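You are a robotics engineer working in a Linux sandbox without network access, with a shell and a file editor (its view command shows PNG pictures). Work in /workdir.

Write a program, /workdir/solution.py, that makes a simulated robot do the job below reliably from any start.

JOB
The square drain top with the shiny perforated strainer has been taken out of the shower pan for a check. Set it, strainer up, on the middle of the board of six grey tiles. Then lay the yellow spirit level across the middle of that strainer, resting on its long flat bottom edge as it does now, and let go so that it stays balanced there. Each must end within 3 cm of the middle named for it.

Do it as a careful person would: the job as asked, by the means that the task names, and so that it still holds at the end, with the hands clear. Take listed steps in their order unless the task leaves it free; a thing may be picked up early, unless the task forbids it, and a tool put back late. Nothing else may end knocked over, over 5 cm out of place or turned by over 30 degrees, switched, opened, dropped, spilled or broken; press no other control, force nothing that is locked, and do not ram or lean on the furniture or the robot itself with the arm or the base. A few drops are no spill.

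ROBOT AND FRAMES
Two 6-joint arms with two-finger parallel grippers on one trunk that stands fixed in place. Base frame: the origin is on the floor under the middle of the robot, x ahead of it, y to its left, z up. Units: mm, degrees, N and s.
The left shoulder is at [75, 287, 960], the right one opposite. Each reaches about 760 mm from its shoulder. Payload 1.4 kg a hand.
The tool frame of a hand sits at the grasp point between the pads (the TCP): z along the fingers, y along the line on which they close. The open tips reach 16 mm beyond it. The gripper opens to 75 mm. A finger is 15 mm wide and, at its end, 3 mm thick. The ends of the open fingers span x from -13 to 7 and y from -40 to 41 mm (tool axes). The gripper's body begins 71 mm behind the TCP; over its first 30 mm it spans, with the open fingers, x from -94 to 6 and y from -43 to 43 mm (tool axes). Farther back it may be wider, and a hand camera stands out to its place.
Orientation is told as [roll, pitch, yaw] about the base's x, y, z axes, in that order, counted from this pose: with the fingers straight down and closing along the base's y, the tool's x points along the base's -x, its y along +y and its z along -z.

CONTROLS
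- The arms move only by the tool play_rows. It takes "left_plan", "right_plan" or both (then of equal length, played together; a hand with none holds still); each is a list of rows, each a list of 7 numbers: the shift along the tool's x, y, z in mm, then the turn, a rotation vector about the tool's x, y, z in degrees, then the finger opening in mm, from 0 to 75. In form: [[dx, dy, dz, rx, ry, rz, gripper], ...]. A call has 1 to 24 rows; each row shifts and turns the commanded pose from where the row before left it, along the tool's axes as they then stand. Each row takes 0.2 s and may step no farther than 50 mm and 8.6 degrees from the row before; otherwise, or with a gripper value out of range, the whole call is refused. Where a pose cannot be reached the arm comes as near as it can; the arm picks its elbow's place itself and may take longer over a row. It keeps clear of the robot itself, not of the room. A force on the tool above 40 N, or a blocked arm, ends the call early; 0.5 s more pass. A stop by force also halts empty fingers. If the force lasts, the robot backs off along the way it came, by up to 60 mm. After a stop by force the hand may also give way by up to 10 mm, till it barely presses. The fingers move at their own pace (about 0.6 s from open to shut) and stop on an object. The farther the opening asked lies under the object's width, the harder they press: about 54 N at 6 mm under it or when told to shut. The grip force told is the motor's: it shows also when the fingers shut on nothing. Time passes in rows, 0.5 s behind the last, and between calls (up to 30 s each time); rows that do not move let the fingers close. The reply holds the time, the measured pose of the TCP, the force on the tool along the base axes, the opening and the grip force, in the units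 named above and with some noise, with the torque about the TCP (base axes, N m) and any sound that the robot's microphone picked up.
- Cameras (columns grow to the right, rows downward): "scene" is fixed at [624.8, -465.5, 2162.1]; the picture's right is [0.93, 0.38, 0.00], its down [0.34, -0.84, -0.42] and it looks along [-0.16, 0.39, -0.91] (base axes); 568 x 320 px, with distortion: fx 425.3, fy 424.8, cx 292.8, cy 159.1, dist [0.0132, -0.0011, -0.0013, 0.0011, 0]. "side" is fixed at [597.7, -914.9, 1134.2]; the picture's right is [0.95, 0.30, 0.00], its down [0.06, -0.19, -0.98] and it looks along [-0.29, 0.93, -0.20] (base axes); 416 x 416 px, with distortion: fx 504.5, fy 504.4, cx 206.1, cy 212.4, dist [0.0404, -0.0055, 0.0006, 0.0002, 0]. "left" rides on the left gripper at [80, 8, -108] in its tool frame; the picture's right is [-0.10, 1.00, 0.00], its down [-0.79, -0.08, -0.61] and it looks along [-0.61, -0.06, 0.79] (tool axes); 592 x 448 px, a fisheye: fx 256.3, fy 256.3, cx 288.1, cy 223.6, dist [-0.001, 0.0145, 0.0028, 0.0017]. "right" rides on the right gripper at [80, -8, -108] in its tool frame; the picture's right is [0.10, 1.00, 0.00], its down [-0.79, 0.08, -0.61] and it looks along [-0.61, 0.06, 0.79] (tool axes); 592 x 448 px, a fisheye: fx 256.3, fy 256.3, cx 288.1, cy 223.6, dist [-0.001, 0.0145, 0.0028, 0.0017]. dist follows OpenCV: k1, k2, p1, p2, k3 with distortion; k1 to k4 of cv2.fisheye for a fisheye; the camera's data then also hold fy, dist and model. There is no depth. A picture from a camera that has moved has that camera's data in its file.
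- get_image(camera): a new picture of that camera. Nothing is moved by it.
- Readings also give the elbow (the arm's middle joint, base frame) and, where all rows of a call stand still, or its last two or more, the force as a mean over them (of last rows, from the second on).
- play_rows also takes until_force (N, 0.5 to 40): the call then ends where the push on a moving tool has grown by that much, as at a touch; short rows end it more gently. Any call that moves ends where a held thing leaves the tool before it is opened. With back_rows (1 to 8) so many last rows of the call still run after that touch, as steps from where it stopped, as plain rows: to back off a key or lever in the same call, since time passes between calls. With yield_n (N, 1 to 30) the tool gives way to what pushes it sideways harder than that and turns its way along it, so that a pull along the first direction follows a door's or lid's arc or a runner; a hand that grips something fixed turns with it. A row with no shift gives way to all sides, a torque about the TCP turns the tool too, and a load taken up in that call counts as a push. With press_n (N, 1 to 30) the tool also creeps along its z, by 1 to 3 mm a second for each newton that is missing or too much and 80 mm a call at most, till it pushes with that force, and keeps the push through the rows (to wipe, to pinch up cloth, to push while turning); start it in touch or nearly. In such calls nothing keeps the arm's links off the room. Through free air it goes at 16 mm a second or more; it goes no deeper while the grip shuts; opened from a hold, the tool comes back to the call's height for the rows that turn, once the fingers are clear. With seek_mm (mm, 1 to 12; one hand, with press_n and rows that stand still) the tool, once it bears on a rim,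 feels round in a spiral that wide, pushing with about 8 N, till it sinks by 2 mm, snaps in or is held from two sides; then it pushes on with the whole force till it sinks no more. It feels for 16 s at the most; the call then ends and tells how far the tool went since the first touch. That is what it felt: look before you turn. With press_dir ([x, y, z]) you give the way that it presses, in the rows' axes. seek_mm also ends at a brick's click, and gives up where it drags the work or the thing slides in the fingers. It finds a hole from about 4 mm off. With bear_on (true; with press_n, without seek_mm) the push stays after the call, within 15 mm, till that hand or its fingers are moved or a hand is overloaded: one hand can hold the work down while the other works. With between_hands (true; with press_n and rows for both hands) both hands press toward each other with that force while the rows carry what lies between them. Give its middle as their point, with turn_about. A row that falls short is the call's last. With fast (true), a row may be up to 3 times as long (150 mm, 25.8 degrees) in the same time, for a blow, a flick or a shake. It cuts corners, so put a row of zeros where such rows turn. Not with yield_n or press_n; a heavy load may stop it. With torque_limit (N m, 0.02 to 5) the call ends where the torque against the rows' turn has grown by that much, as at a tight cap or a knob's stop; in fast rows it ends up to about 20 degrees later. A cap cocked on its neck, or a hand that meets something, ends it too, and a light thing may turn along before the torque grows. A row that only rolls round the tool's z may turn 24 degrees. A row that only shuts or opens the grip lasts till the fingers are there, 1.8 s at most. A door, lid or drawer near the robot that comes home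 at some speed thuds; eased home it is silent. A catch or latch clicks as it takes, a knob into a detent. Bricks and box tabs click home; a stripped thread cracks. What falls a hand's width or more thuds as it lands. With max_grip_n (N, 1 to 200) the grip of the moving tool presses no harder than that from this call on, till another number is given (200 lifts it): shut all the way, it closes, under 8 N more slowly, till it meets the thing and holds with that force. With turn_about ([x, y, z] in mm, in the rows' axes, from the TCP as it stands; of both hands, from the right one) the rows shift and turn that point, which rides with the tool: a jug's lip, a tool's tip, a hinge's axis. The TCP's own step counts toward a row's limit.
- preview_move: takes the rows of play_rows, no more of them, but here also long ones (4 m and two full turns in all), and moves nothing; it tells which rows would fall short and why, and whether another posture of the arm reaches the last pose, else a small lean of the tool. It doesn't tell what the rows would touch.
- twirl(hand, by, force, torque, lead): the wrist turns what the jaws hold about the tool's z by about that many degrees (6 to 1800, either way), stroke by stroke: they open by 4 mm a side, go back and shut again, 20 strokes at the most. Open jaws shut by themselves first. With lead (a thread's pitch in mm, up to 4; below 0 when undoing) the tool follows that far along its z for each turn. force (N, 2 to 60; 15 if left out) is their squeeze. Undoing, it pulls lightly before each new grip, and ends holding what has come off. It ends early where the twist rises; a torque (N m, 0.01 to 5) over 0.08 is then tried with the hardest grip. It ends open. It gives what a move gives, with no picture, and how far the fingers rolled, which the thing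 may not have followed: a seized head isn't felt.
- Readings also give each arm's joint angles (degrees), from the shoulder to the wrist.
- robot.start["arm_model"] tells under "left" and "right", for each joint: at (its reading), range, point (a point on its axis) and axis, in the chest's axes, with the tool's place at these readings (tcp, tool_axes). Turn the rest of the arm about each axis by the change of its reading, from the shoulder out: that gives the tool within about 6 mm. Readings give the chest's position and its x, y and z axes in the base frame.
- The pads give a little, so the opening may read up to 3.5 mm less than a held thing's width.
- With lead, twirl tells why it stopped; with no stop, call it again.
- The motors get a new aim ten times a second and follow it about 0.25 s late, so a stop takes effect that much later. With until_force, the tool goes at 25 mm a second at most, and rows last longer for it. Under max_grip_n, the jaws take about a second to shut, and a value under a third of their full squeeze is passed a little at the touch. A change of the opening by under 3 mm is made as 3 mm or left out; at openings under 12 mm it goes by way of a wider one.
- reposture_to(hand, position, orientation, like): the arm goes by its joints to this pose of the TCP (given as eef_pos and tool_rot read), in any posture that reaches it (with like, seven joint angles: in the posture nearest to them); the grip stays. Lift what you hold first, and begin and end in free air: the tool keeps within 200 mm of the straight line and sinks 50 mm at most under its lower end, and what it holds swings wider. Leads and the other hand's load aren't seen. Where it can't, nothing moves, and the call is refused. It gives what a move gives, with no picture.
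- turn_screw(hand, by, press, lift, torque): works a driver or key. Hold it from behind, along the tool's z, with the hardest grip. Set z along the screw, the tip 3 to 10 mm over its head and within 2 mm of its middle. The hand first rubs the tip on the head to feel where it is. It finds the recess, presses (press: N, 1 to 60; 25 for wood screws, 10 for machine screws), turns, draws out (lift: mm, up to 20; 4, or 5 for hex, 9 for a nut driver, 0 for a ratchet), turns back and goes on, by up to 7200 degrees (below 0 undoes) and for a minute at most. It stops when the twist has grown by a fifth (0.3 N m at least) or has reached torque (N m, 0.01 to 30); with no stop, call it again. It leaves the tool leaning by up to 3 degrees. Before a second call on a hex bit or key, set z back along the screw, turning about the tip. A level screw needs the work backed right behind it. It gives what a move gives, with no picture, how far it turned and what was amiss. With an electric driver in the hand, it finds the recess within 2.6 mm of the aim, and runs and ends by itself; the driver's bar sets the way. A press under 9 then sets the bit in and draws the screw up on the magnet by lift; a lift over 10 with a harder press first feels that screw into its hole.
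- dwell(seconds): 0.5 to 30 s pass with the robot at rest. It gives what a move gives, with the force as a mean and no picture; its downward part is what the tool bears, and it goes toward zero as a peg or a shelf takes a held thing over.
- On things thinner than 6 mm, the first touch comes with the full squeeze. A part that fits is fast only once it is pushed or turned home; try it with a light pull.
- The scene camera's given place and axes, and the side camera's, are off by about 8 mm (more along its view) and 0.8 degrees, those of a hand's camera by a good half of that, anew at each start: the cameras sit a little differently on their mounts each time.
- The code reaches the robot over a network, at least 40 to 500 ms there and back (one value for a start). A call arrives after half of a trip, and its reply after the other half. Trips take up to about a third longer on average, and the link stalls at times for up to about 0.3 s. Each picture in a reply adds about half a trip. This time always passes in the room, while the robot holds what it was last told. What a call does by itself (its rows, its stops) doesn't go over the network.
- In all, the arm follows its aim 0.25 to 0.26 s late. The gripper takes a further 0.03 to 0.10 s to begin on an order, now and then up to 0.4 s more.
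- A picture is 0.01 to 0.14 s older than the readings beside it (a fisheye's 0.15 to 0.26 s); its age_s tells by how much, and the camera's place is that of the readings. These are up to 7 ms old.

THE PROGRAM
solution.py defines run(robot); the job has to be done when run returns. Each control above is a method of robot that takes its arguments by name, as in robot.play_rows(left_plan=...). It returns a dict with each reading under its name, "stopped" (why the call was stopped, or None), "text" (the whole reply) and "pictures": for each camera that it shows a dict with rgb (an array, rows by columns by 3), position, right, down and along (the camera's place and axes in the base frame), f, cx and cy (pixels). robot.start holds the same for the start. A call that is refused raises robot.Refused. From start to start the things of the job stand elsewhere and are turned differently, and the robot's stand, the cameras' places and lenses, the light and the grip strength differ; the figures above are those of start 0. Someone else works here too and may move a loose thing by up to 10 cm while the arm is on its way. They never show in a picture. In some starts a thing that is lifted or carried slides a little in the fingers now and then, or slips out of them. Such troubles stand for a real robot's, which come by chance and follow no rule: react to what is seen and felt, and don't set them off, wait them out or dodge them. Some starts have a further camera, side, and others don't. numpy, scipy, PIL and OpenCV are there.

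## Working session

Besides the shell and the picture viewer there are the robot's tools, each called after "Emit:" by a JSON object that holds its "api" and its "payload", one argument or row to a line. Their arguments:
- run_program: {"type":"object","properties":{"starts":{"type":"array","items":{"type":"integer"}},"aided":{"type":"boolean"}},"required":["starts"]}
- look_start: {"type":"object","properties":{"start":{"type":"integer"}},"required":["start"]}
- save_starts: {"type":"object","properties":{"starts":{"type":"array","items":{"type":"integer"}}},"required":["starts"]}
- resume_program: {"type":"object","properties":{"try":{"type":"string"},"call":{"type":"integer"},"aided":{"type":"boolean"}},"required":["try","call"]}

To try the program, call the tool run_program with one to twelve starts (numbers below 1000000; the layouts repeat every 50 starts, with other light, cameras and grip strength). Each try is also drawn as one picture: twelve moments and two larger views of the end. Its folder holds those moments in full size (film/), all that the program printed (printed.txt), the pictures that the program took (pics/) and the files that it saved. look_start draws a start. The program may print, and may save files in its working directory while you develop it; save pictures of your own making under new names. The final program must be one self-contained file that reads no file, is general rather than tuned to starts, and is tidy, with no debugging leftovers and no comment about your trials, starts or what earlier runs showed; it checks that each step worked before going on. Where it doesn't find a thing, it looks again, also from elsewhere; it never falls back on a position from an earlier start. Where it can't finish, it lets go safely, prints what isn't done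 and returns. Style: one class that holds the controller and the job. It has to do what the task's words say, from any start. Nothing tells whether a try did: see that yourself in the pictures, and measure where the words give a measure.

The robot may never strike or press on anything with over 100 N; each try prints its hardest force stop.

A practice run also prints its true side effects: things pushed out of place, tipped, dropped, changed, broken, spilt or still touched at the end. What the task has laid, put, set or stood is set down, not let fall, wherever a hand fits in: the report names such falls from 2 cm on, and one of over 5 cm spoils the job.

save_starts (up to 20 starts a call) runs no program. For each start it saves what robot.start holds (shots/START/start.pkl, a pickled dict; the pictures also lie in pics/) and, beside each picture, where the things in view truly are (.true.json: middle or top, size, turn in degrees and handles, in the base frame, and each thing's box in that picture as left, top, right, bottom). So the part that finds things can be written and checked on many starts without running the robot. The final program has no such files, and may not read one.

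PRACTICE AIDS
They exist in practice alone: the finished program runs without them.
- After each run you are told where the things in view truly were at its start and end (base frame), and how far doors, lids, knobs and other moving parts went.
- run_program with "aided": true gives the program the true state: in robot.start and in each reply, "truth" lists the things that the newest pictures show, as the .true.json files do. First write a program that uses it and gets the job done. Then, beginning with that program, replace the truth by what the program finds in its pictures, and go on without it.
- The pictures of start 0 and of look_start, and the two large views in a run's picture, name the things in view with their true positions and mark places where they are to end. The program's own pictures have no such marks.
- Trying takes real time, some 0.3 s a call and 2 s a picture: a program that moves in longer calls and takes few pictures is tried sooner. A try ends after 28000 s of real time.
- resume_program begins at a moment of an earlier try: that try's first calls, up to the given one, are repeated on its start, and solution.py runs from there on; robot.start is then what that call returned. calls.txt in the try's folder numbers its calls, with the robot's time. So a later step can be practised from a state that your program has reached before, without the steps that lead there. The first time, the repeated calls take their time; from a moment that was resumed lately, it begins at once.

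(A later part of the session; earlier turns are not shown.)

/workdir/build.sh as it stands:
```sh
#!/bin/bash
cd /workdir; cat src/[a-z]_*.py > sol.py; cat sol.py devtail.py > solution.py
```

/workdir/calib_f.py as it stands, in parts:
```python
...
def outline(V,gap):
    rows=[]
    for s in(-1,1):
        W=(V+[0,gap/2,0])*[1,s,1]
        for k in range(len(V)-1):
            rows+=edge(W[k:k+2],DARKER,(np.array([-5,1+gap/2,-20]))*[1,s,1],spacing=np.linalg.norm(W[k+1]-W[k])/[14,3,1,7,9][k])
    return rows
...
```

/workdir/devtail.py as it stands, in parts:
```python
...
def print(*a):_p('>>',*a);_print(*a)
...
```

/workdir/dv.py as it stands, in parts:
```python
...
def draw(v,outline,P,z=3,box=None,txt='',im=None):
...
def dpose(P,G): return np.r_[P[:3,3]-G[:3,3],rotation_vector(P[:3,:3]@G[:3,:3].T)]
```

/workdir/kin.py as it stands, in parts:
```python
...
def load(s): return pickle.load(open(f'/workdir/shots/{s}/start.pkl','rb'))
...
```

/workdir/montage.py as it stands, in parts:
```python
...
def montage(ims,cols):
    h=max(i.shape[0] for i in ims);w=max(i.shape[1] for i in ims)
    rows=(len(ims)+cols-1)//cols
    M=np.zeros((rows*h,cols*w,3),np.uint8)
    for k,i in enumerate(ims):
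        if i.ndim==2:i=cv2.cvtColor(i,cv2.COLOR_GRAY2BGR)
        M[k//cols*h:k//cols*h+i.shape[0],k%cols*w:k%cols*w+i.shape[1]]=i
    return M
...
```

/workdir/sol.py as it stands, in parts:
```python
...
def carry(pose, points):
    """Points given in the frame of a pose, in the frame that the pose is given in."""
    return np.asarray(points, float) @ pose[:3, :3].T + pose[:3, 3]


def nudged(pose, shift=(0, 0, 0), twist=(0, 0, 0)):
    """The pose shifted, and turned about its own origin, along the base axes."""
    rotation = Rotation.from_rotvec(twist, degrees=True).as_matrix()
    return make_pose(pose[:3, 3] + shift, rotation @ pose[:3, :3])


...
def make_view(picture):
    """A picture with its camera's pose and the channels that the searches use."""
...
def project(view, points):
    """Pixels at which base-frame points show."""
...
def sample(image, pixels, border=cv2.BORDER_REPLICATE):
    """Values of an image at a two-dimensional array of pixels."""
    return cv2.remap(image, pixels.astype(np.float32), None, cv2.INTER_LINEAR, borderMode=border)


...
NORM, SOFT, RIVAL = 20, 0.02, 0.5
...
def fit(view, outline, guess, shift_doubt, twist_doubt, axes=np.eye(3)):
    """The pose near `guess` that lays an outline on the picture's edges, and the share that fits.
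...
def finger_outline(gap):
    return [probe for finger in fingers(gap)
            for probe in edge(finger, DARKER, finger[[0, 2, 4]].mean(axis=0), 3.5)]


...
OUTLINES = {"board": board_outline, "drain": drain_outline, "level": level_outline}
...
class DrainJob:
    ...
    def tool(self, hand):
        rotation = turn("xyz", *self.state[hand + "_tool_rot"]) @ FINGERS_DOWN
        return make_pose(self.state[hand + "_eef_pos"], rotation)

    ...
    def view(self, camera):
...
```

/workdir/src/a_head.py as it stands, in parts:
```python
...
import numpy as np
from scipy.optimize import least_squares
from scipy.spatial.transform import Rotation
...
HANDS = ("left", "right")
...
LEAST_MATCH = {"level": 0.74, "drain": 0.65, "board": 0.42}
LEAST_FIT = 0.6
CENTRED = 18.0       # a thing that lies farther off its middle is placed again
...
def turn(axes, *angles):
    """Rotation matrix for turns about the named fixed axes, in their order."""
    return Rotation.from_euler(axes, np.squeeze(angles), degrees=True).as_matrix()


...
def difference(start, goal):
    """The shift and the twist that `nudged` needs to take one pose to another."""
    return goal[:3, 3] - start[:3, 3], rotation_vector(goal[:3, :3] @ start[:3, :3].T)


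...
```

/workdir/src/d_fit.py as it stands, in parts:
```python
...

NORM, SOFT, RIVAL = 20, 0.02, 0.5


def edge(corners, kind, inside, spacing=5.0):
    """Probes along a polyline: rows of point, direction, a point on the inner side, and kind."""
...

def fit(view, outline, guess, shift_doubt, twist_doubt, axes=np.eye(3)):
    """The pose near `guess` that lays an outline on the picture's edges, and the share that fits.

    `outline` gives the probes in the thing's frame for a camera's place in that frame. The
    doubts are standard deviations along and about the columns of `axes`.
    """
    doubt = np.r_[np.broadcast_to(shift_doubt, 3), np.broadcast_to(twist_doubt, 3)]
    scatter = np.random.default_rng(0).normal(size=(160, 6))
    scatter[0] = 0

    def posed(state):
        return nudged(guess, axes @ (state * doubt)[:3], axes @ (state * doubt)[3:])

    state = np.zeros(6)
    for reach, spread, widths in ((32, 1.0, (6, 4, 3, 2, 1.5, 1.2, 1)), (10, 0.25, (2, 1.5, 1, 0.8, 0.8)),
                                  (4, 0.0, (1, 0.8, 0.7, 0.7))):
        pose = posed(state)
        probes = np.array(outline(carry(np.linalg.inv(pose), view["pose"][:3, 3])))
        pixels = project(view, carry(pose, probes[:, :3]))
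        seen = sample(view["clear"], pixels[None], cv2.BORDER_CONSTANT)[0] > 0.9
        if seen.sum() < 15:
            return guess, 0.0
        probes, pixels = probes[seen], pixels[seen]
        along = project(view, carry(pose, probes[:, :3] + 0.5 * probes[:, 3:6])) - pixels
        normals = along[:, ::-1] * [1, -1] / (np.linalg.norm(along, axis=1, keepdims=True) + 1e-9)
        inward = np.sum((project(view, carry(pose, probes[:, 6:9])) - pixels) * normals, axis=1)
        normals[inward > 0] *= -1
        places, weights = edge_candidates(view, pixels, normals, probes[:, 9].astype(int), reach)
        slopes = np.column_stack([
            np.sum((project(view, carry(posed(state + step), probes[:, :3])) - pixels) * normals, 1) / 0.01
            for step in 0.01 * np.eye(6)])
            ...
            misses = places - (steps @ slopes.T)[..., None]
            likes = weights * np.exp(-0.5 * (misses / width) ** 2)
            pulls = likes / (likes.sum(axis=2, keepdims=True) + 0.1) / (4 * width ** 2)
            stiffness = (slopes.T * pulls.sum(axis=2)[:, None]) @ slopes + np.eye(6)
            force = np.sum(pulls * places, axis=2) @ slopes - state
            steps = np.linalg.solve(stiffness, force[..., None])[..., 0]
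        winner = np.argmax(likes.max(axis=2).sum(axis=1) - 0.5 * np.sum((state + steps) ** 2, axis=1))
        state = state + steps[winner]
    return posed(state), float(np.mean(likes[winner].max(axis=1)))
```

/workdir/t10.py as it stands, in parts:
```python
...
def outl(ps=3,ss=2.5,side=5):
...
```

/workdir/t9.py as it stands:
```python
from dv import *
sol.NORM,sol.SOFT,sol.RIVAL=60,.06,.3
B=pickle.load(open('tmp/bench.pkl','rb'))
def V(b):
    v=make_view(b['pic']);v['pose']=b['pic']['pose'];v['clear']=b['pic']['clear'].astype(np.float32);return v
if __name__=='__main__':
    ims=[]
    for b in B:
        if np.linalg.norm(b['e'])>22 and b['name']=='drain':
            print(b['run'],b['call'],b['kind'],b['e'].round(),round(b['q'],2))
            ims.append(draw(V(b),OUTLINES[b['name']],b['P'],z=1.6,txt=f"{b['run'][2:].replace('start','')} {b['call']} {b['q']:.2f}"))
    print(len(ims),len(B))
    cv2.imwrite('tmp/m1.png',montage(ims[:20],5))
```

View /workdir/tmp/m1.png

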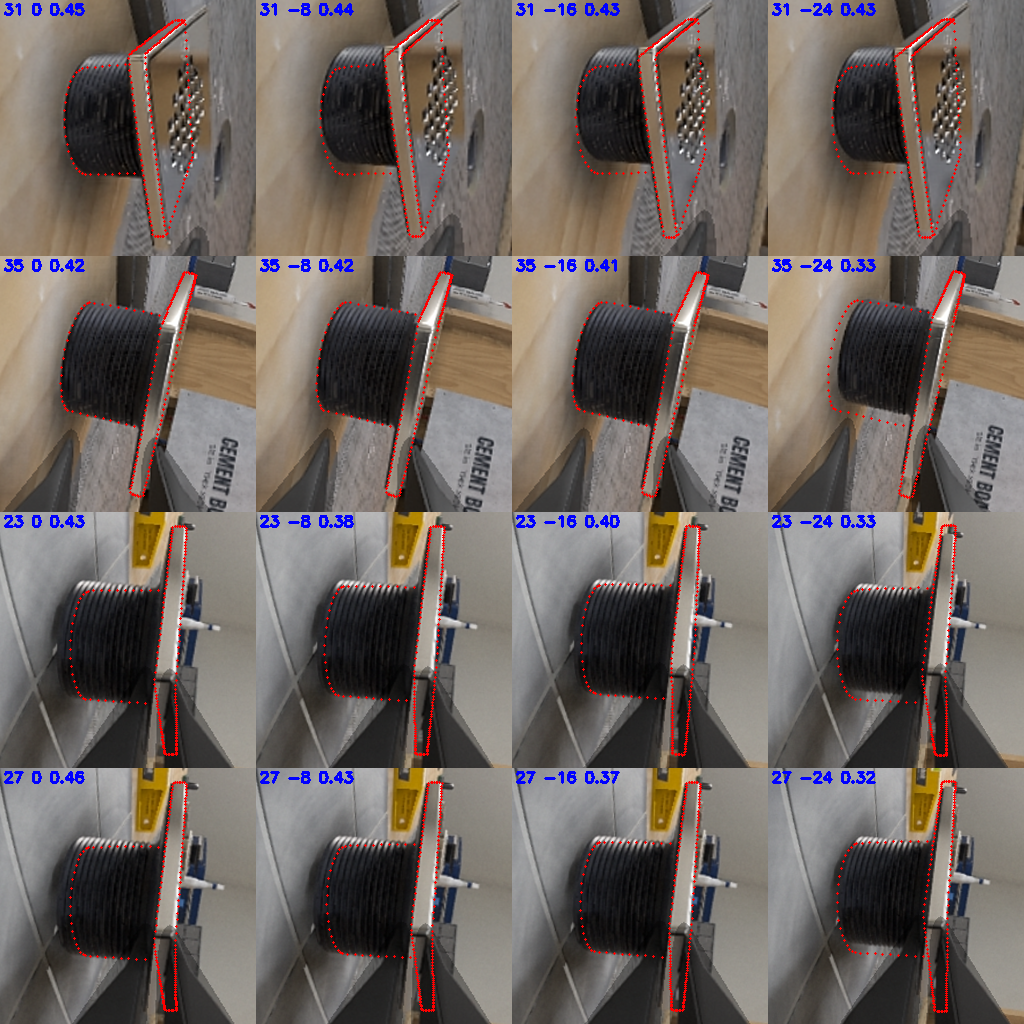

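```bash
cd /workdir && cat > t11.py <<'EOF'
from t10 import *
D={(b['run'],b['call']):b for b in B}
ims=[]
for a,c in((('011_start12',31),('011_start12',35)),(('011_start24',23),('011_start24',19))):
    b=D[a];v=V(b);G=D[c]['P']
    if 'H' in b['kind']:G=b['tool']@np.linalg.inv(D[c]['tool'])@G
    ims.append(draw(v,outl(),G,z=2,txt='guess'))
    for o in(outl(),OUTLINES['drain']):
        P,q=fit(v,o,G,2,1.5);print(a,q,b['e']+P[:3,3]-b['P'][:3,3],dpose(P,G))
        ims.append(draw(v,o,P,z=2,txt=f"{q:.2f}"))
    ims.append(draw(v,lambda e:o(e)[::40],P,z=2))
cv2.imwrite('tmp/m1.png',montage(ims,4))
EOF
python t11.py
```

```text
('011_start12', 31) 0.40822507608502706 [-2.  -0.9  1.4] [ 3.9 -4.  -2.2 -0.2  0.1  0.2]
('011_start12', 31) 0.4003067074357009 [-2.  -1.3  1.6] [ 3.8 -4.4 -2.  -0.3 -0.   0. ]
('011_start24', 23) 0.3841174159046521 [-24.1  -0.4  25.4] [ 0.   0.1 -0.7 -0.7  0.2  0.7]
('011_start24', 23) 0.2746179302443955 [-22.1   0.7  27.5] [ 2.   1.1  1.3 -0.2 -1.9  0.4]
```

View /workdir/tmp/m1.png

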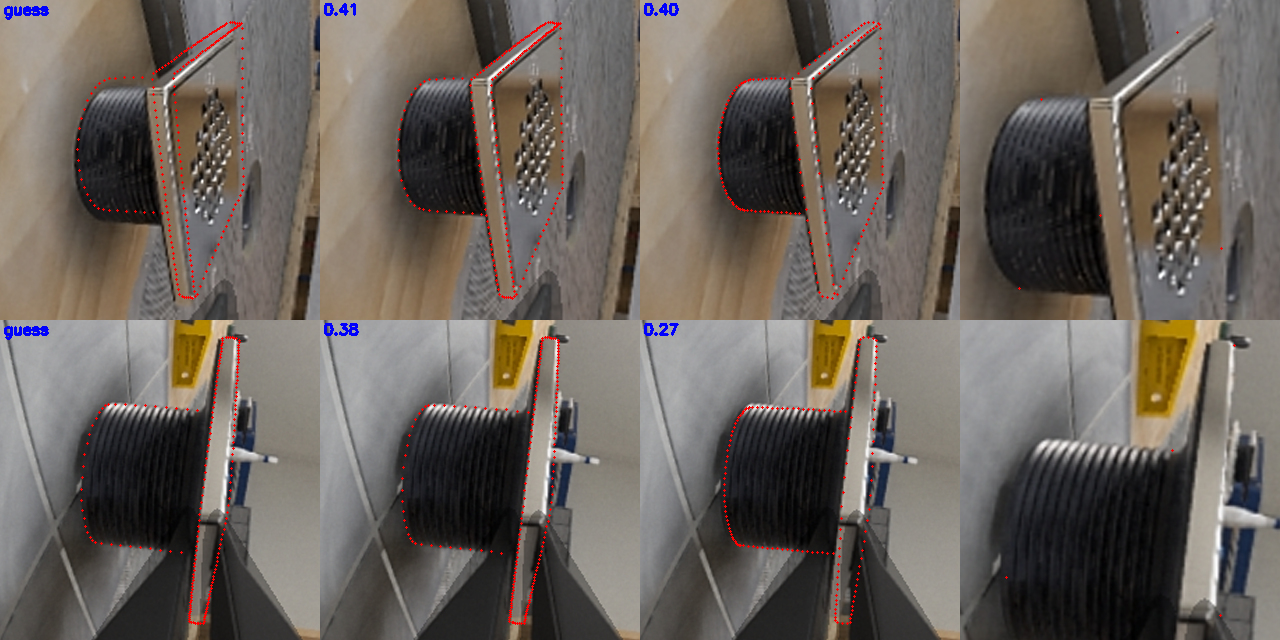

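```bash
cd /workdir && cat > t12.py <<'EOF'
from t10 import *
from multiprocessing import Pool
cv2.setNumThreads(1)
D={(b['run'],b['call']):b for b in B}
for a,c in((('011_start12',31),('011_start12',35)),(('011_start24',23),('011_start24',19)),(('011_start24',27),('011_start24',19))):
    b=D[a];v=V(b);G=D[c]['P']
    if 'H' in b['kind']:G=b['tool']@np.linalg.inv(D[c]['tool'])@G
    P,q=fit(v,outl(),G,2,1.5);b['e']=b['e']+P[:3,3]-b['P'][:3,3];b['P']=P
def job(i):
    b=B[i];v=V(b);rng=np.random.default_rng(i);out=[]
    s=b['P'][:3,3]-v['pose'][:3,3];s/=np.linalg.norm(s)
    for k in range(14):
        G=nudged(b['P'],rng.normal(size=3)*6+s*rng.normal()*15,rng.normal(size=3)*2)
        P,q=fit(v,outl() if k%2 else OUTLINES['drain'],G,4,3)
        if all(np.abs(dpose(P,Q)).max()>3 for Q in out+[b['P']]):out.append(P)
    return out
if __name__=='__main__':
    I=[i for i,b in enumerate(B) if b['kind'] in('dr','drH')]
    with Pool(2) as p:R=p.map(job,I)
    for i,r in zip(I,R):B[i]['rivals']=r
    pickle.dump(B,open('tmp/bench.pkl','wb'));print(len(I),sum(map(len,R)))
EOF
OMP_NUM_THREADS=1 timeout 570 python t12.py
```

```text
184 933
```

```bash
cd /workdir && cat > t13.py <<'EOF'
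from t10 import *
def cands(view, pixels, normals, kinds, reach, NORM=60, span=2):
    offsets = np.arange(-reach - 2, reach + 2.1, 0.5)
    lines = pixels[:, None] + offsets[:, None] * normals[:, None]
    sideways = normals[:, None, ::-1] * [1, -1]
    rgb, yellow = (np.mean([sample(view[channel], lines + k * sideways) for k in (-1.2, 0, 1.2)], axis=0) for channel in ("rgb", "yellow"))
    prof=rgb.mean(axis=2)
    rgb, yellow = ((profile[:, 3:-1] + profile[:, 4:] - profile[:, 1:-3] - profile[:, :-4]) / 3
                   for profile in (rgb / (rgb.mean(axis=(1, 2), keepdims=True) + NORM), yellow))
    light, colour = rgb.mean(axis=2), np.sqrt(np.mean(rgb ** 2, axis=2) + yellow ** 2)
    response = np.stack([light, -light, -2 * yellow, 2 * yellow, colour])[kinds, np.arange(len(kinds))]
    before, here, after = response[:, :-2], response[:, 1:-1], response[:, 2:]
    clear = sample(view["clear"], lines, cv2.BORDER_CONSTANT)[:, 3:-3] > 0.9
    peaks = np.where((here > before) & (here >= after) & (here > 0.012) & clear, here, 0)
    places = offsets[3:-3] + 0.25 * (after - before) / np.maximum(2 * here - before - after, 1e-6)
    return np.clip(places,-1e3,1e3),peaks,prof,offsets,colour
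def prep(v,o,pose):
    probes = np.array(o(carry(np.linalg.inv(pose), v["pose"][:3, 3])))
    pixels = project(v, carry(pose, probes[:, :3]))
    seen = sample(v["clear"], pixels[None], cv2.BORDER_CONSTANT)[0] > 0.9
    probes, pixels = probes[seen], pixels[seen]
    along = project(v, carry(pose, probes[:, :3] + 0.5 * probes[:, 3:6])) - pixels
    normals = along[:, ::-1] * [1, -1] / (np.linalg.norm(along, axis=1, keepdims=True) + 1e-9)
    inward = np.sum((project(v, carry(pose, probes[:, 6:9])) - pixels) * normals, axis=1)
    normals[inward > 0] *= -1
    return (probes,)+cands(v,pixels,normals,probes[:,9].astype(int),8)
DATA=[]
for b in B:
    if 'rivals' not in b:continue
    v=V(b);R=[P for P in b['rivals'] if np.linalg.norm(dpose(P,b['P'])[:3])>7]
    DATA.append((b,[prep(v,outl(),P) for P in [b['P']]+R],R))
def ev(name,f,show=5):
    m=[];tq=[]
    for b,ps,R in DATA:
        s=[f(*p) for p in ps];tq.append(s[0])
        if R:m.append((round((s[0]-max(s[1:]))/np.mean(tq),2),b['run'][1:].replace('_start','/'),b['call'],b['kind'][2:]))
    m.sort();a=np.array([x[0] for x in m])
    print(name.ljust(22),'neg',(a<0).sum(),'<.1',(a<.1).sum(),'med',np.median(a),'tq',np.round(100*np.percentile(tq,[0,5,50])),' '.join(f'{x[0]}:{x[1]}#{x[2]}{x[3]}' for x in m[:show]))
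def mk(soft,riv,summ,win=4,w=.8,reg=0):
    def f(pr,pl,pk,prof,off,col):
        k=pk*(abs(pl)<win)
        W=k/(k+soft+riv*k.max(1,keepdims=True)+summ*k.sum(1,keepdims=True))
        s=(W*np.exp(-.5*(pl/w)**2)).max(1)
        return s.mean()
    return f
def mk2(soft,c,w=.8):
    def f(pr,pl,pk,prof,off,col):
        W=pk/(pk+soft+c*col.mean(1,keepdims=True))
        return (W*np.exp(-.5*(pl/w)**2)).max(1).mean()
    return f
if __name__=='__main__':
    for a in((.02,.5,0),(.06,.3,0),(.02,0,1),(.02,0,1,8),(.06,0,1,8),(.02,0,3,8),(.1,0,3,8),(.02,0,0),(.01,0,0)):ev(str(a),mk(*a))
    for a in((.02,1),(.02,3),(.05,3),(.0,3),(.02,3,1.2),(.02,3,.5)):ev('m2'+str(a),mk2(*a))
EOF
OMP_NUM_THREADS=1 timeout 570 python t13.py
```

```text
(0.02, 0.5, 0)         neg 68 <.1 117 med 0.03 tq [37. 39. 45.] -0.29:11/12#21H -0.27:09/11#6 -0.23:11/24#27H -0.21:11/12#16 -0.19:08/0#18H
(0.06, 0.3, 0)         neg 63 <.1 115 med 0.05 tq [35. 37. 43.] -0.3:09/11#6 -0.29:11/12#21H -0.23:11/24#27H -0.21:11/12#16 -0.19:08/0#18H
(0.02, 0, 1)           neg 59 <.1 117 med 0.05 tq [23. 25. 29.] -0.32:11/12#21H -0.29:09/11#6 -0.22:11/24#27H -0.21:11/21#12 -0.19:11/26#48H
(0.02, 0, 1, 8)        neg 39 <.1 98 med 0.08 tq [18. 21. 25.] -0.3:09/11#6 -0.29:11/12#21H -0.21:11/24#27H -0.2:11/27#21H -0.18:11/26#48H
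(0.06, 0, 1, 8)        neg 37 <.1 100 med 0.08 tq [16. 19. 23.] -0.31:09/11#6 -0.3:11/12#21H -0.21:11/24#27H -0.21:11/27#21H -0.2:11/26#48H
(0.02, 0, 3, 8)        neg 36 <.1 95 med 0.09 tq [ 8.  9. 11.] -0.29:09/11#6 -0.29:11/12#21H -0.21:11/24#27H -0.19:11/27#21H -0.18:11/26#48H
(0.1, 0, 3, 8)         neg 36 <.1 92 med 0.095 tq [ 7.  8. 10.] -0.3:09/11#6 -0.3:11/12#21H -0.2:11/24#27H -0.2:11/27#21H -0.19:11/26#48H
(0.02, 0, 0)           neg 58 <.1 115 med 0.06 tq [55. 58. 66.] -0.26:09/11#6 -0.24:11/12#21H -0.21:11/24#27H -0.19:11/12#16 -0.18:08/0#18H
(0.01, 0, 0)           neg 63 <.1 118 med 0.05 tq [59. 62. 71.] -0.24:09/11#6 -0.23:11/12#21H -0.21:11/24#27H -0.19:11/12#16 -0.18:08/0#18H
m2(0.02, 1)            neg 49 <.1 106 med 0.07 tq [43. 45. 52.] -0.29:09/11#6 -0.27:11/12#21H -0.2:11/24#27H -0.19:08/0#18H -0.19:11/12#16
m2(0.02, 3)            neg 44 <.1 101 med 0.07 tq [29. 31. 36.] -0.32:09/11#6 -0.3:11/12#21H -0.2:08/0#18H -0.2:11/12#16 -0.19:11/24#27H
m2(0.05, 3)            neg 45 <.1 102 med 0.07 tq [26. 28. 33.] -0.33:09/11#6 -0.31:11/12#21H -0.2:08/0#18H -0.2:11/12#16 -0.2:11/24#27H
m2(0.0, 3)             neg 44 <.1 98 med 0.07 tq [31. 34. 39.] -0.31:09/11#6 -0.3:11/12#21H -0.2:08/0#18H -0.19:11/12#16 -0.19:11/24#27H
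m2(0.02, 3, 1.2)       neg 32 <.1 98 med 0.09 tq [33. 35. 40.] -0.27:09/11#6 -0.24:11/12#21H -0.13:11/19#20H -0.13:11/24#27H -0.13:11/26#48H
m2(0.02, 3, 0.5)       neg 64 <.1 103 med 0.07 tq [24. 25. 31.] -0.42:09/12#11 -0.4:11/12#21H -0.4:11/21#10 -0.36:08/0#18H -0.36:09/11#6
```

```bash
cd /workdir && cat > t14.py <<'EOF'
from t10 import *
from multiprocessing import Pool
from scipy.ndimage import correlate1d
cv2.setNumThreads(1)
orig=sol.edge_candidates
def mkc(W=10,soft=.06,riv=.3,NORM=60,mode='min',k=1):
  def edge_candidates(view, pixels, normals, kinds, reach):
    offsets = np.arange(-reach - 6, reach + 6.1, 0.5)
    lines = pixels[:, None] + offsets[:, None] * normals[:, None]
    sideways = normals[:, None, ::-1] * [1, -1]
    rgb, yellow = (np.mean([sample(view[channel], lines + k * sideways) for k in (-1.2, 0, 1.2)], axis=0) for channel in ("rgb", "yellow"))
    def step(n):
        ker=np.r_[-np.ones(n),0,np.ones(n)]/n
        d=correlate1d(rgb,ker,1,mode='nearest')/(correlate1d(rgb.mean(2),np.abs(ker)/2,1,mode='nearest')+NORM)[...,None];y=correlate1d(yellow,ker,1,mode='nearest')
        light,colour=d.mean(2),np.sqrt(np.mean(d**2,2)+y**2)
        return np.stack([light,-light,-2*y,2*y,colour])[kinds,np.arange(len(kinds))][:,11:-11]
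    sharp,broad=step(2),step(W)[:,1:-1]
    before, here, after = sharp[:, :-2], sharp[:, 1:-1], sharp[:, 2:]
    clear = sample(view["clear"], lines, cv2.BORDER_CONSTANT)[:, 12:-12] > 0.9
    st=np.minimum(here,k*broad) if mode=='min' else np.sqrt(np.maximum(here,0)*np.maximum(broad,0)) if mode=='geo' else broad
    peaks = np.where((here > before) & (here >= after) & (st > 0.015) & (here>.015) & clear, st, 0)
    places = offsets[12:-12] + 0.25 * (after - before) / np.maximum(2 * here - before - after, 1e-6)
    best = np.argsort(-peaks, axis=1)[:, :5]
    peaks, places = (np.take_along_axis(table, best, 1) for table in (peaks, places))
    return np.clip(places, -1e3, 1e3), peaks / (peaks + soft + riv * peaks[:, :1])
  return edge_candidates
VAR={'orig':orig,'min10':mkc(),'geo10':mkc(mode='geo'),'broad10':mkc(mode='b'),'broad10s':mkc(mode='b',soft=.2,riv=.3),'min10s':mkc(soft=.15),'broad16':mkc(16,mode='b',soft=.15),'broad16r':mkc(16,mode='b',soft=.1,riv=1)}
def job(a):
    i,var,sig,d=a;sol.edge_candidates=VAR[var]
    b=B[i];v=V(b);rng=np.random.default_rng(i);out=[]
    s=b['P'][:3,3]-v['pose'][:3,3];s/=np.linalg.norm(s)
    for k in(-1,1):
        G=nudged(b['P'],rng.normal(size=3)*sig*.7+s*k*sig*1.5,rng.normal(size=3)*1.2)
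        P,q=fit(v,OUTLINES[b['name']],G,d,1.5);out.append((np.linalg.norm(dpose(P,b['P'])[:3]),q))
    return out
if __name__=='__main__':
    I=[i for i,b in enumerate(B) if b['kind'] in('dr','drH')]
    with Pool(2) as p:
      for var in sys.argv[1:]:
        R=np.array(p.map(job,[(i,var,6,5) for i in I]));e=R[...,0];q=R[...,1]
        print(var.ljust(9),'>4',(e>4).sum(),'>7',(e>7).sum(),'>12',(e>12).sum(),'med',np.median(e).round(1),'q ok',np.round(100*np.percentile(q[e<4],[0,5,50])),'q bad',np.round(100*np.percentile(q[e>7],[50,100])) if (e>7).any() else '',' '.join(f"{B[I[j]]['run'][1:].replace('_start','/')}#{B[I[j]]['call']}{B[I[j]]['kind'][2:]}:{e[j].max():.0f}" for j in np.argsort(-e.max(1))[:6]),flush=True)
EOF
OMP_NUM_THREADS=1 timeout 570 python t14.py orig min10 geo10 broad10 broad10s min10s broad16 broad16r
```

```text
orig      >4 22 >7 17 >12 5 med 0.3 q ok [34. 38. 44.] q bad [35. 46.] 09/11#6:25 10/16#7:19 09/7#20H:18 11/12#74:17 11/26#31:12 11/12#31:11
min10     >4 22 >7 16 >12 4 med 0.6 q ok [29. 40. 48.] q bad [37. 46.] 09/11#6:24 09/7#20H:18 11/20#23H:15 11/22#24H:12 11/24#23H:9 11/24#27H:9
geo10     >4 27 >7 21 >12 5 med 0.7 q ok [37. 43. 50.] q bad [40. 48.] 09/11#6:24 09/7#20H:18 11/20#23H:15 11/26#31:13 11/22#24H:13 11/12#31:12
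broad10   >4 33 >7 22 >12 9 med 0.6 q ok [32. 44. 51.] q bad [40. 50.] 09/11#6:24 11/26#31:20 11/12#31:18 09/7#20H:18 11/12#74:17 11/20#23H:15
broad10s  >4 30 >7 21 >12 8 med 0.6 q ok [29. 34. 39.] q bad [31. 38.] 09/11#6:24 11/26#31:20 11/12#31:19 09/7#20H:18 11/12#74:17 11/24#27H:14
min10s    >4 21 >7 16 >12 5 med 0.6 q ok [27. 32. 38.] q bad [30. 37.] 09/11#6:24 09/7#20H:18 11/20#23H:15 11/22#24H:13 10/16#24H:12 11/24#23H:9
broad16   >4 37 >7 30 >12 11 med 0.7 q ok [29. 37. 43.] q bad [35. 43.] 11/19#10:31 09/11#6:24 11/12#74:20 09/7#20H:18 11/24#27H:16 10/15#10:15
broad16r  >4 38 >7 29 >12 10 med 0.7 q ok [23. 28. 33.] q bad [26. 32.] 11/19#10:31 09/11#6:24 11/12#74:21 10/15#10:19 09/7#20H:18 08/2#11:17
```

```bash
cd /workdir && cat > t15.py <<'EOF'
from t14 import *
var=sys.argv[1];sol.edge_candidates=VAR[var]
ims=[]
for key in sys.argv[2:]:
    r,c=key.split('#');r='0'+r.replace('/','_start')
    for i,b in enumerate(B):
        if (b['run'],b['call'])==(r,int(c)):
            v=V(b);rng=np.random.default_rng(i);out=[];sig=6
            s=b['P'][:3,3]-v['pose'][:3,3];s/=np.linalg.norm(s)
            for k in(-1,1):
                G=nudged(b['P'],rng.normal(size=3)*sig*.7+s*k*sig*1.5,rng.normal(size=3)*1.2)
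                P,q=fit(v,OUTLINES[b['name']],G,5,1.5);out.append((np.linalg.norm(dpose(P,b['P'])[:3]),q,P))
            e,q,P=max(out,key=lambda a:a[0]);P0,q0=fit(v,OUTLINES[b['name']],b['P'],1,1)
            ims+=[draw(v,OUTLINES['drain'],P0,z=1.6,txt=f"{key} ref {q0:.2f}"),draw(v,OUTLINES['drain'],P,z=1.6,txt=f"{e:.0f} {q:.2f}")]
cv2.imwrite('tmp/m1.png',montage(ims,4))
EOF
python t15.py min10 09/11#6 09/7#20 11/20#23 11/22#24 11/24#23 10/16#24
```

```text
(no output)
```

View /workdir/tmp/m1.png

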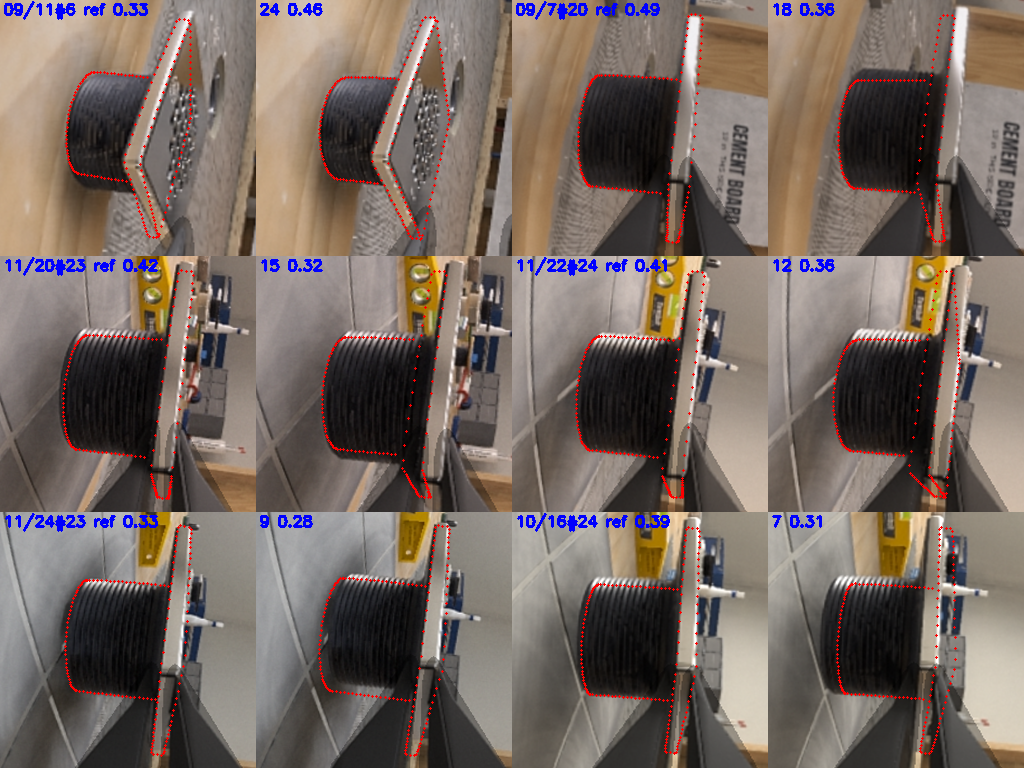

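```bash
cd /workdir && python - <<'EOF'
import re
s=open('src/d_fit.py').read()
s=s.replace('NORM, SOFT, RIVAL = 20, 0.02, 0.5\n\n\n','')
a=s.index('def edge_candidates');b=s.index('def fit(')
s=s[:a]+'''def edge_candidates(view, pixels, normals, kinds, reach):
    """For each probe, the offsets along its normal of the clearest edges, and their weights.

    An edge has to be sharp and to part two broad regions, which a fine texture does not.
    """
    offsets = np.arange(-reach - 6, reach + 6.1, 0.5)
    lines = pixels[:, None] + offsets[:, None] * normals[:, None]
    sideways = 1.2 * normals[:, None, ::-1] * [1, -1]
    rgb, yellow = (np.mean([sample(view[name], lines + k * sideways) for k in (-1, 0, 1)], axis=0)
                   for name in ("rgb", "yellow"))

    def contrast(span):
        step = np.r_[-np.ones(span), 0, np.ones(span)] / span
        brightness = correlate1d(rgb.mean(axis=2), abs(step) / 2, axis=1)
        change = correlate1d(rgb, step, axis=1) / (brightness[..., None] + 60)
        light, hue = change.mean(axis=2), correlate1d(yellow, step, axis=1)
        colour = np.sqrt(np.mean(change ** 2, axis=2) + hue ** 2)
        return np.stack([light, -light, -2 * hue, 2 * hue, colour])[kinds, np.arange(len(kinds))]

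    sharp = contrast(2)
    before, here, after = sharp[:, 11:-13], sharp[:, 12:-12], sharp[:, 13:-11]
    clear = sample(view["clear"], lines, cv2.BORDER_CONSTANT)[:, 12:-12] > 0.9
    peaks = np.minimum(here, contrast(10)[:, 12:-12])
    peaks *= (here > before) & (here >= after) & (peaks > 0.015) & clear
    between = 0.25 * (after - before) / np.maximum(2 * here - before - after, 1e-6)
    places = offsets[12:-12] + np.clip(between, -0.5, 0.5)
    best = np.argsort(-peaks, axis=1)[:, :5]
    peaks, places = (np.take_along_axis(table, best, 1) for table in (peaks, places))
    return places, peaks / (peaks + 0.06 + 0.3 * peaks[:, :1])


'''+s[b:]
s=s.replace('and the share that fits.','and how well it fits.')
s+='''

def locate(view, name, guess, shift_doubt, twist_doubt, axes=np.eye(3)):
    """The best of several fits that begin around `guess`, and how well it fits."""
    doubt = np.r_[np.broadcast_to(shift_doubt, 3), np.broadcast_to(twist_doubt, 3)]
    starts = np.random.default_rng(0).normal(size=(5 + int(doubt.max()) // 3, 6))
    best = (-np.inf, guess, 0.0)
    for start in (np.zeros(6), *starts, *-starts):
        begin = nudged(guess, axes @ (start * doubt)[:3], axes @ (start * doubt)[3:])
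        pose, quality = fit(view, OUTLINES[name], begin,
                            np.minimum(doubt[:3], 7), np.minimum(doubt[3:], 3), axes)
        off = np.ravel(np.array(difference(guess, pose)) @ axes) / doubt
        best = max(best, (quality - 0.003 * off @ off, pose, quality), key=lambda found: found[0])
    return best[1:]
'''
open('src/d_fit.py','w').write(s)
s=open('src/a_head.py').read()
s=s.replace('from scipy.optimize','from scipy.ndimage import correlate1d\nfrom scipy.optimize')
open('src/a_head.py','w').write(s)
EOF
./build.sh; cat > t16.py <<'EOF'
from t9 import *
import sys,time
from multiprocessing import Pool
cv2.setNumThreads(1)
def job(a):
    i,sig,d,tw=a
    b=B[i];v=V(b);rng=np.random.default_rng(i)
    G=nudged(b['P'],rng.normal(size=3)*sig,rng.normal(size=3)*tw*.7)
    t=time.time();P,q=locate(v,b['name'],G,d,tw);t=time.time()-t
    return np.linalg.norm(dpose(P,b['P'])[:3]),q,fit(v,OUTLINES[b['name']],b['P'],1,1)[1],t,P
if __name__=='__main__':
    sig,d,tw=map(float,sys.argv[1:4]);ims=[]
    with Pool(2) as p:
      for kind in sys.argv[4:]:
        I=[i for i,b in enumerate(B) if b['kind']==kind]
        R=p.map(job,[(i,sig,d,tw) for i in I]);e,q,q0,t=np.array([r[:4] for r in R]).T
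        print(kind,len(I),'>4',(e>4).sum(),'>7',(e>7).sum(),'>12',(e>12).sum(),'med',np.median(e).round(1),'q ok',np.round(100*np.percentile(q[e<4],[0,5,50])),'t',t.mean().round(1),' '.join(f"{B[I[j]]['run'][1:].replace('_start','/')}#{B[I[j]]['call']}:{e[j]:.0f}({q[j]:.2f}v{q0[j]:.2f})" for j in np.argsort(-e)[:6] if e[j]>4),flush=True)
        for j in np.argsort(-e)[:4]:
            if e[j]>6:
                b=B[I[j]];o=OUTLINES[b['name']];ims+=[draw(V(b),o,b['P'],z=1.3,txt=f"{b['run'][1:]}#{b['call']} {q0[j]:.2f}"),draw(V(b),o,R[j][4],z=1.3,txt=f"{e[j]:.0f} {q[j]:.2f}")]
    if ims:cv2.imwrite('tmp/m1.png',montage(ims,6))
EOF
OMP_NUM_THREADS=1 timeout 570 python t16.py 11 14 3 dr drH; python -c "
import pickle,collections;print(collections.Counter(b['kind'] for b in pickle.load(open('tmp/bench.pkl','rb'))))"
```

```text
dr 132 >4 6 >7 5 >12 5 med 0.6 q ok [40. 44. 48.] t 2.1 11/20#15:30(0.34v0.47) 11/12#13:29(0.39v0.51) 08/0#13:28(0.31v0.43) 09/11#6:24(0.47v0.33) 11/26#31:20(0.49v0.37) 09/11#11:4(0.45v0.40)
drH 52 >4 9 >7 7 >12 3 med 0.8 q ok [37. 41. 48.] t 1.7 11/21#19:20(0.37v0.48) 11/24#27:15(0.37v0.34) 11/26#48:13(0.41v0.40) 11/28#21:9(0.44v0.43) 11/24#23:9(0.31v0.33) 11/19#23:9(0.42v0.40)
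Counter({'llH': 135, 'dr': 132, 'll': 119, 'dlH': 78, 'drH': 52, 'dl': 12})
```

View /workdir/tmp/m1.png

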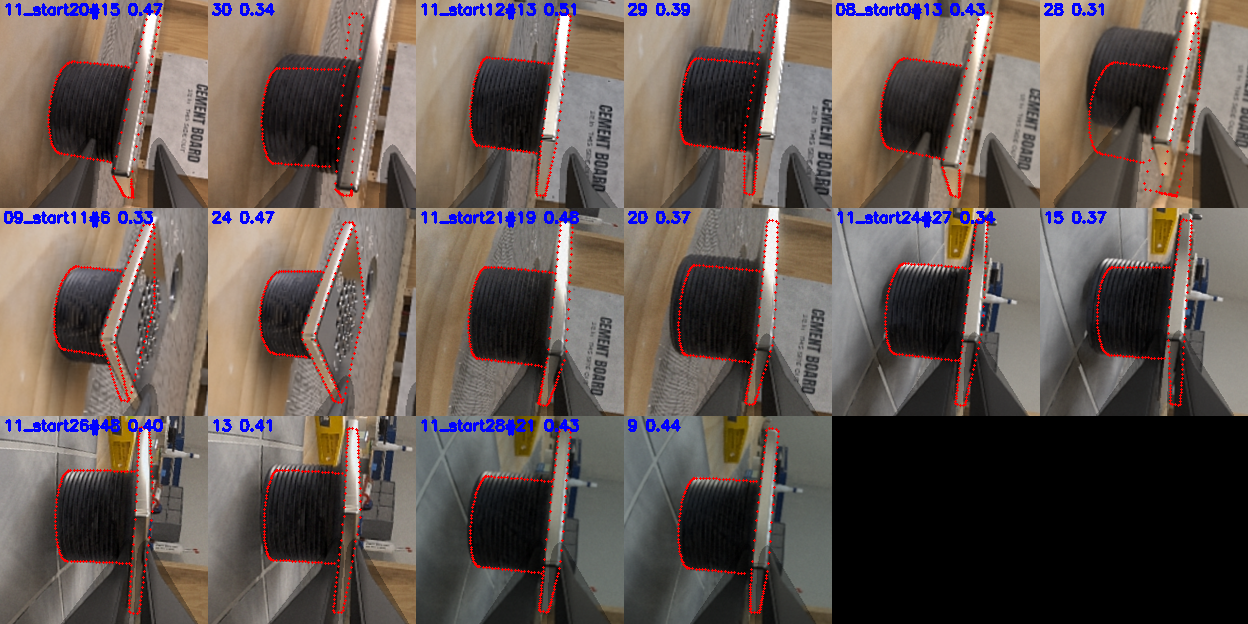

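```bash
cd /workdir && OMP_NUM_THREADS=1 timeout 575 python t16.py 8 12 3 ll llH dlH dl
```

```text
ll 119 >4 7 >7 4 >12 1 med 0.4 q ok [45. 50. 56.] t 1.9 11/23#54:16(0.54v0.51) 11/23#38:10(0.59v0.51) 10/16#41:9(0.57v0.56) 11/18#41:7(0.51v0.50) 11/23#86:6(0.54v0.55) 11/19#110:6(0.49v0.57)
llH 135 >4 9 >7 4 >12 4 med 0.3 q ok [35. 41. 52.] t 1.3 11/20#48:28(0.50v0.45) 11/20#50:27(0.48v0.41) 10/17#50:25(0.44v0.51) 08/0#57:16(0.32v0.40) 08/0#54:6(0.45v0.42) 11/19#48:5(0.40v0.26)
dlH 78 >4 8 >7 1 >12 0 med 0.9 q ok [36. 39. 45.] t 2.5 11/26#85:7(0.41v0.38) 08/2#60:5(0.39v0.38) 09/4#61:5(0.44v0.40) 09/10#61:5(0.40v0.39) 11/22#99:5(0.48v0.46) 08/1#61:4(0.44v0.41)
dl 12 >4 3 >7 1 >12 0 med 1.3 q ok [40. 41. 43.] t 2.6 11/24#73:10(0.43v0.42) 10/17#71:5(0.43v0.44) 11/20#72:5(0.41v0.40)
```

View /workdir/tmp/m1.png

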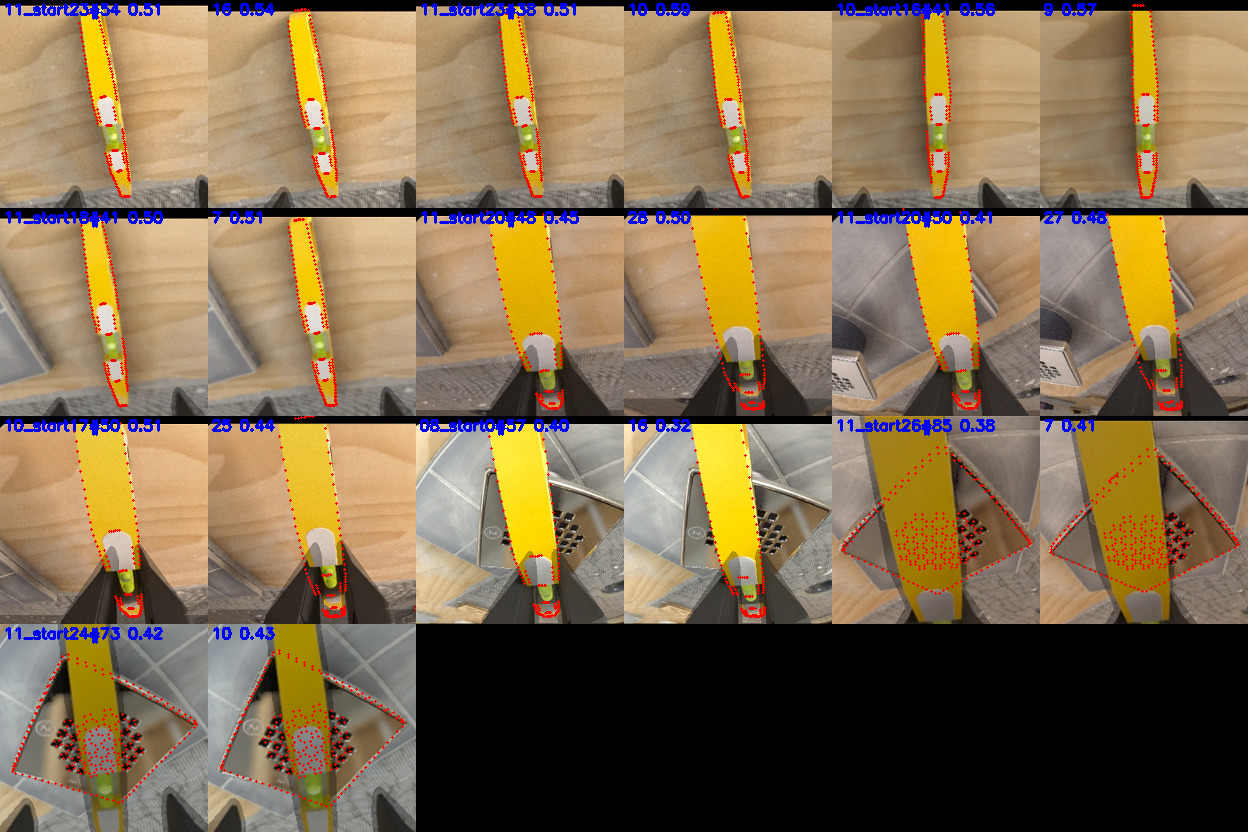

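```bash
cd /workdir && python - <<'EOF'
s=open('src/d_fit.py').read()
s=s.replace("            return guess, 0.0\n","            return guess, np.zeros(1)\n")
s=s.replace("return posed(state), float(np.mean(likes[winner].max(axis=1)))","return posed(state), likes[winner].max(axis=1)")
s=s.replace("and how well it fits.\n\n    `outline`","and each probe's score.\n\n    `outline`")
a=s.index('        pose, quality = fit(view, OUTLINES[name], begin')
s=s[:a]+'''        pose, scores = fit(view, OUTLINES[name], begin,
                           np.minimum(doubt[:3], 7), np.minimum(doubt[3:], 3), axes)
        off = np.ravel(np.array(difference(guess, pose)) @ axes) / doubt
        merit = np.sum(scores - CHANCE_FIT) - 0.3 * off @ off
        if merit > best[0]:
            best = (merit, pose, scores.mean())
    return best[1:]
'''
open('src/d_fit.py','w').write(s)
s=open('src/a_head.py').read()
s=s.replace('LEAST_FIT = 0.6','LEAST_FIT, CHANCE_FIT = 0.33, 0.2')
open('src/a_head.py','w').write(s)
s=open('t16.py').read().replace("b['P'],1,1)[1],t","b['P'],1,1)[1].mean(),t");open('t16.py','w').write(s)
EOF
./build.sh; OMP_NUM_THREADS=1 timeout 575 python t16.py 8 12 3 ll llH dr drH; cat > t17.py <<'EOF'
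from t9 import *
from multiprocessing import Pool
cv2.setNumThreads(1)
def job(i):
    b=B[i];v=V(b);rng=np.random.default_rng(i)
    a=rng.uniform(0,360);d=turn('z',a)@(rng.uniform(50,110),0,0)
    P,q=locate(v,b['name'],nudged(b['P'],d,(0,0,rng.uniform(-20,20))),14,3)
    return q,np.linalg.norm(dpose(P,b['P'])[:3])
if __name__=='__main__':
  with Pool(2) as p:
    for kind in('dr','ll','dlH'):
        R=np.array(p.map(job,[i for i,b in enumerate(B) if b['kind']==kind][::3]));print(kind,'found',(R[:,1]<8).mean().round(2),'false q',np.round(100*np.percentile(R[R[:,1]>15,0],[50,75,90,100])))
  Q=[]
  for f in sorted(glob.glob('shots/*/start.pkl'))[::3]:
    st=pickle.load(open(f,'rb'))
    for h in HANDS:Q.append(fit(make_view(st['pictures'][h]),lambda e:finger_outline(75),tool(st,h),4,.4)[1].mean())
  print('mount',np.round(100*np.percentile(Q,[0,5,50,100])))
EOF
```

```text
ll 119 >4 7 >7 4 >12 1 med 0.3 q ok [45. 50. 56.] t 1.8 11/23#54:16(0.54v0.51) 11/23#38:10(0.59v0.51) 10/16#41:9(0.57v0.56) 11/18#41:7(0.51v0.50) 11/23#86:6(0.54v0.55) 11/19#110:6(0.49v0.57)
llH 135 >4 8 >7 4 >12 1 med 0.3 q ok [35. 41. 52.] t 1.3 08/0#57:16(0.32v0.40) 11/20#50:11(0.34v0.41) 11/20#59:10(0.42v0.44) 10/17#50:9(0.36v0.51) 11/22#101:6(0.46v0.51) 11/19#48:5(0.40v0.26)
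dr 132 >4 4 >7 2 >12 2 med 0.6 q ok [40. 44. 48.] t 2.3 09/11#6:25(0.47v0.33) 11/26#31:20(0.49v0.37) 11/12#67:6(0.39v0.40) 09/11#11:5(0.46v0.40)
drH 52 >4 9 >7 8 >12 2 med 0.6 q ok [39. 42. 49.] t 1.9 11/22#24:13(0.39v0.41) 11/24#23:13(0.37v0.33) 11/28#21:9(0.44v0.43) 11/24#27:9(0.38v0.34) 11/19#23:9(0.42v0.40) 10/15#30:8(0.44v0.43)
```

```bash
cd /workdir && OMP_NUM_THREADS=1 timeout 575 python t17.py
```

```text
multiprocessing.pool.RemoteTraceback: 
"""
Traceback (most recent call last):
  File "/workdir/t17.py", line 7, in job
    P,q=locate(v,b['name'],nudged(b['P'],d,(0,0,rng.uniform(-20,20))),14,3)
        ~~~~~~^^^^^^^^^^^^^^^^^^^^^^^^^^^^^^^^^^^^^^^^^^^^^^^^^^^^^^^^^^^^^
  File "/workdir/sol.py", line 333, in locate
    pose, scores = fit(view, OUTLINES[name], begin,
                   ~~~^^^^^^^^^^^^^^^^^^^^^^^^^^^^^
  File "/workdir/sol.py", line 300, in fit
    pixels = project(view, carry(pose, probes[:, :3]))
                                       ~~~~~~^^^^^^^
IndexError: too many indices for array: array is 1-dimensional, but 2 were indexed
"""

The above exception was the direct cause of the following exception:

Traceback (most recent call last):
  File "/workdir/t17.py", line 12, in <module>
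    R=np.array(p.map(job,[i for i,b in enumerate(B) if b['kind']==kind][::3]));print(kind,'found',(R[:,1]<8).mean().round(2),'false q',np.round(100*np.percentile(R[R[:,1]>15,0],[50,75,90,100])))
               ~~~~~^^^^^^^^^^^^^^^^^^^^^^^^^^^^^^^^^^^^^^^^^^^^^^^^^^^^^^^^^
IndexError: too many indices for array: array is 1-dimensional, but 2 were indexed
```

```bash
cd /workdir && python - <<'EOF'
s=open('src/d_fit.py').read()
old=s[s.index('        probes = np.array(outline('):s.index('        probes, pixels = probes[seen]')]
new='''        probes = np.reshape(outline(carry(np.linalg.inv(pose), view["pose"][:3, 3])), (-1, 10))
        pixels = project(view, carry(pose, probes[:, :3]))
        seen = map_coordinates(view["clear"], pixels.T[::-1], order=0) > 0
        if seen.sum() < 15:
            return guess, np.zeros(1)
'''
s=s.replace(old,new);open('src/d_fit.py','w').write(s)
s=open('src/a_head.py').read().replace('import correlate1d','import correlate1d, map_coordinates');open('src/a_head.py','w').write(s)
EOF
./build.sh; OMP_NUM_THREADS=1 timeout 575 python t17.py
```

```text
dr found 0.0 false q [26. 31. 34. 36.]
ll found 0.02 false q [12. 19. 31. 45.]
dlH found 0.0 false q [16. 20. 21. 34.]
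mount [58. 61. 63. 66.]
```

```bash
cd /workdir && cat > t18.py <<'EOF'
from t9 import *
import re
H={'l':[],'r':[]}
for r in sorted(glob.glob('runs/00[89]_*')+glob.glob('runs/01[01]_*')):
    if r[5:] in('011_start12','011_start27'):continue
    for l in open(r+'/dev.txt'):
        m=re.match(r'#(\d+) t\S+ (\w) n(\d+) \[(.*?)\] err \[(.*?)\] \[(.*?)\] gap (\S+) F (\[.*?\]) q \[(.*)\]',l)
        if m:
            e=np.array(m[5].split(),float);H[m[2]].append((np.hypot(*e[:2]),e[2],float(m[7]),float(m[4].split()[2]),r[5:],int(m[1]),m[9].split()))
for h in H:
    for nm,f in(('empty',lambda x:x[2]>27),('held',lambda x:4<x[2]<27)):
        X=[x for x in H[h] if f(x)];a=np.array([x[:2] for x in X])
        print(h,nm,len(X),'hor',np.percentile(a[:,0],[50,95,99,100]),'z',np.percentile(a[:,1],[0,1,50,99,100]),[(x[4],x[5],round(x[0]),round(x[1])) for x in sorted(X,key=lambda x:-x[0])[:4]])
for run in sorted({b['run'] for b in B}):
    X=[b for b in B if b['run']==run]
    f=lambda k:[b for b in X if b['kind']==k]
    d=f('dr');h=f('drH');l=f('ll');lh=f('llH')
    if h and lh:
        print(run[1:].ljust(11),'Dz',[round(b['e'][2]) for b in d[:4]],[round(b['e'][2]) for b in h[:3]],'Lz',[round(b['e'][2]) for b in l[:3]],[round(b['e'][2]) for b in lh[:7]])
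st=pickle.load(open('shots/0/start.pkl','rb'));print(st['arm_model']['left']['range'])
EOF
python t18.py
```

```text
Traceback (most recent call last):
  File "/workdir/t18.py", line 6, in <module>
    for l in open(r+'/dev.txt'):
             ~~~~^^^^^^^^^^^^^^
FileNotFoundError: [Errno 2] No such file or directory: 'runs/008_start0/dev.txt'
```

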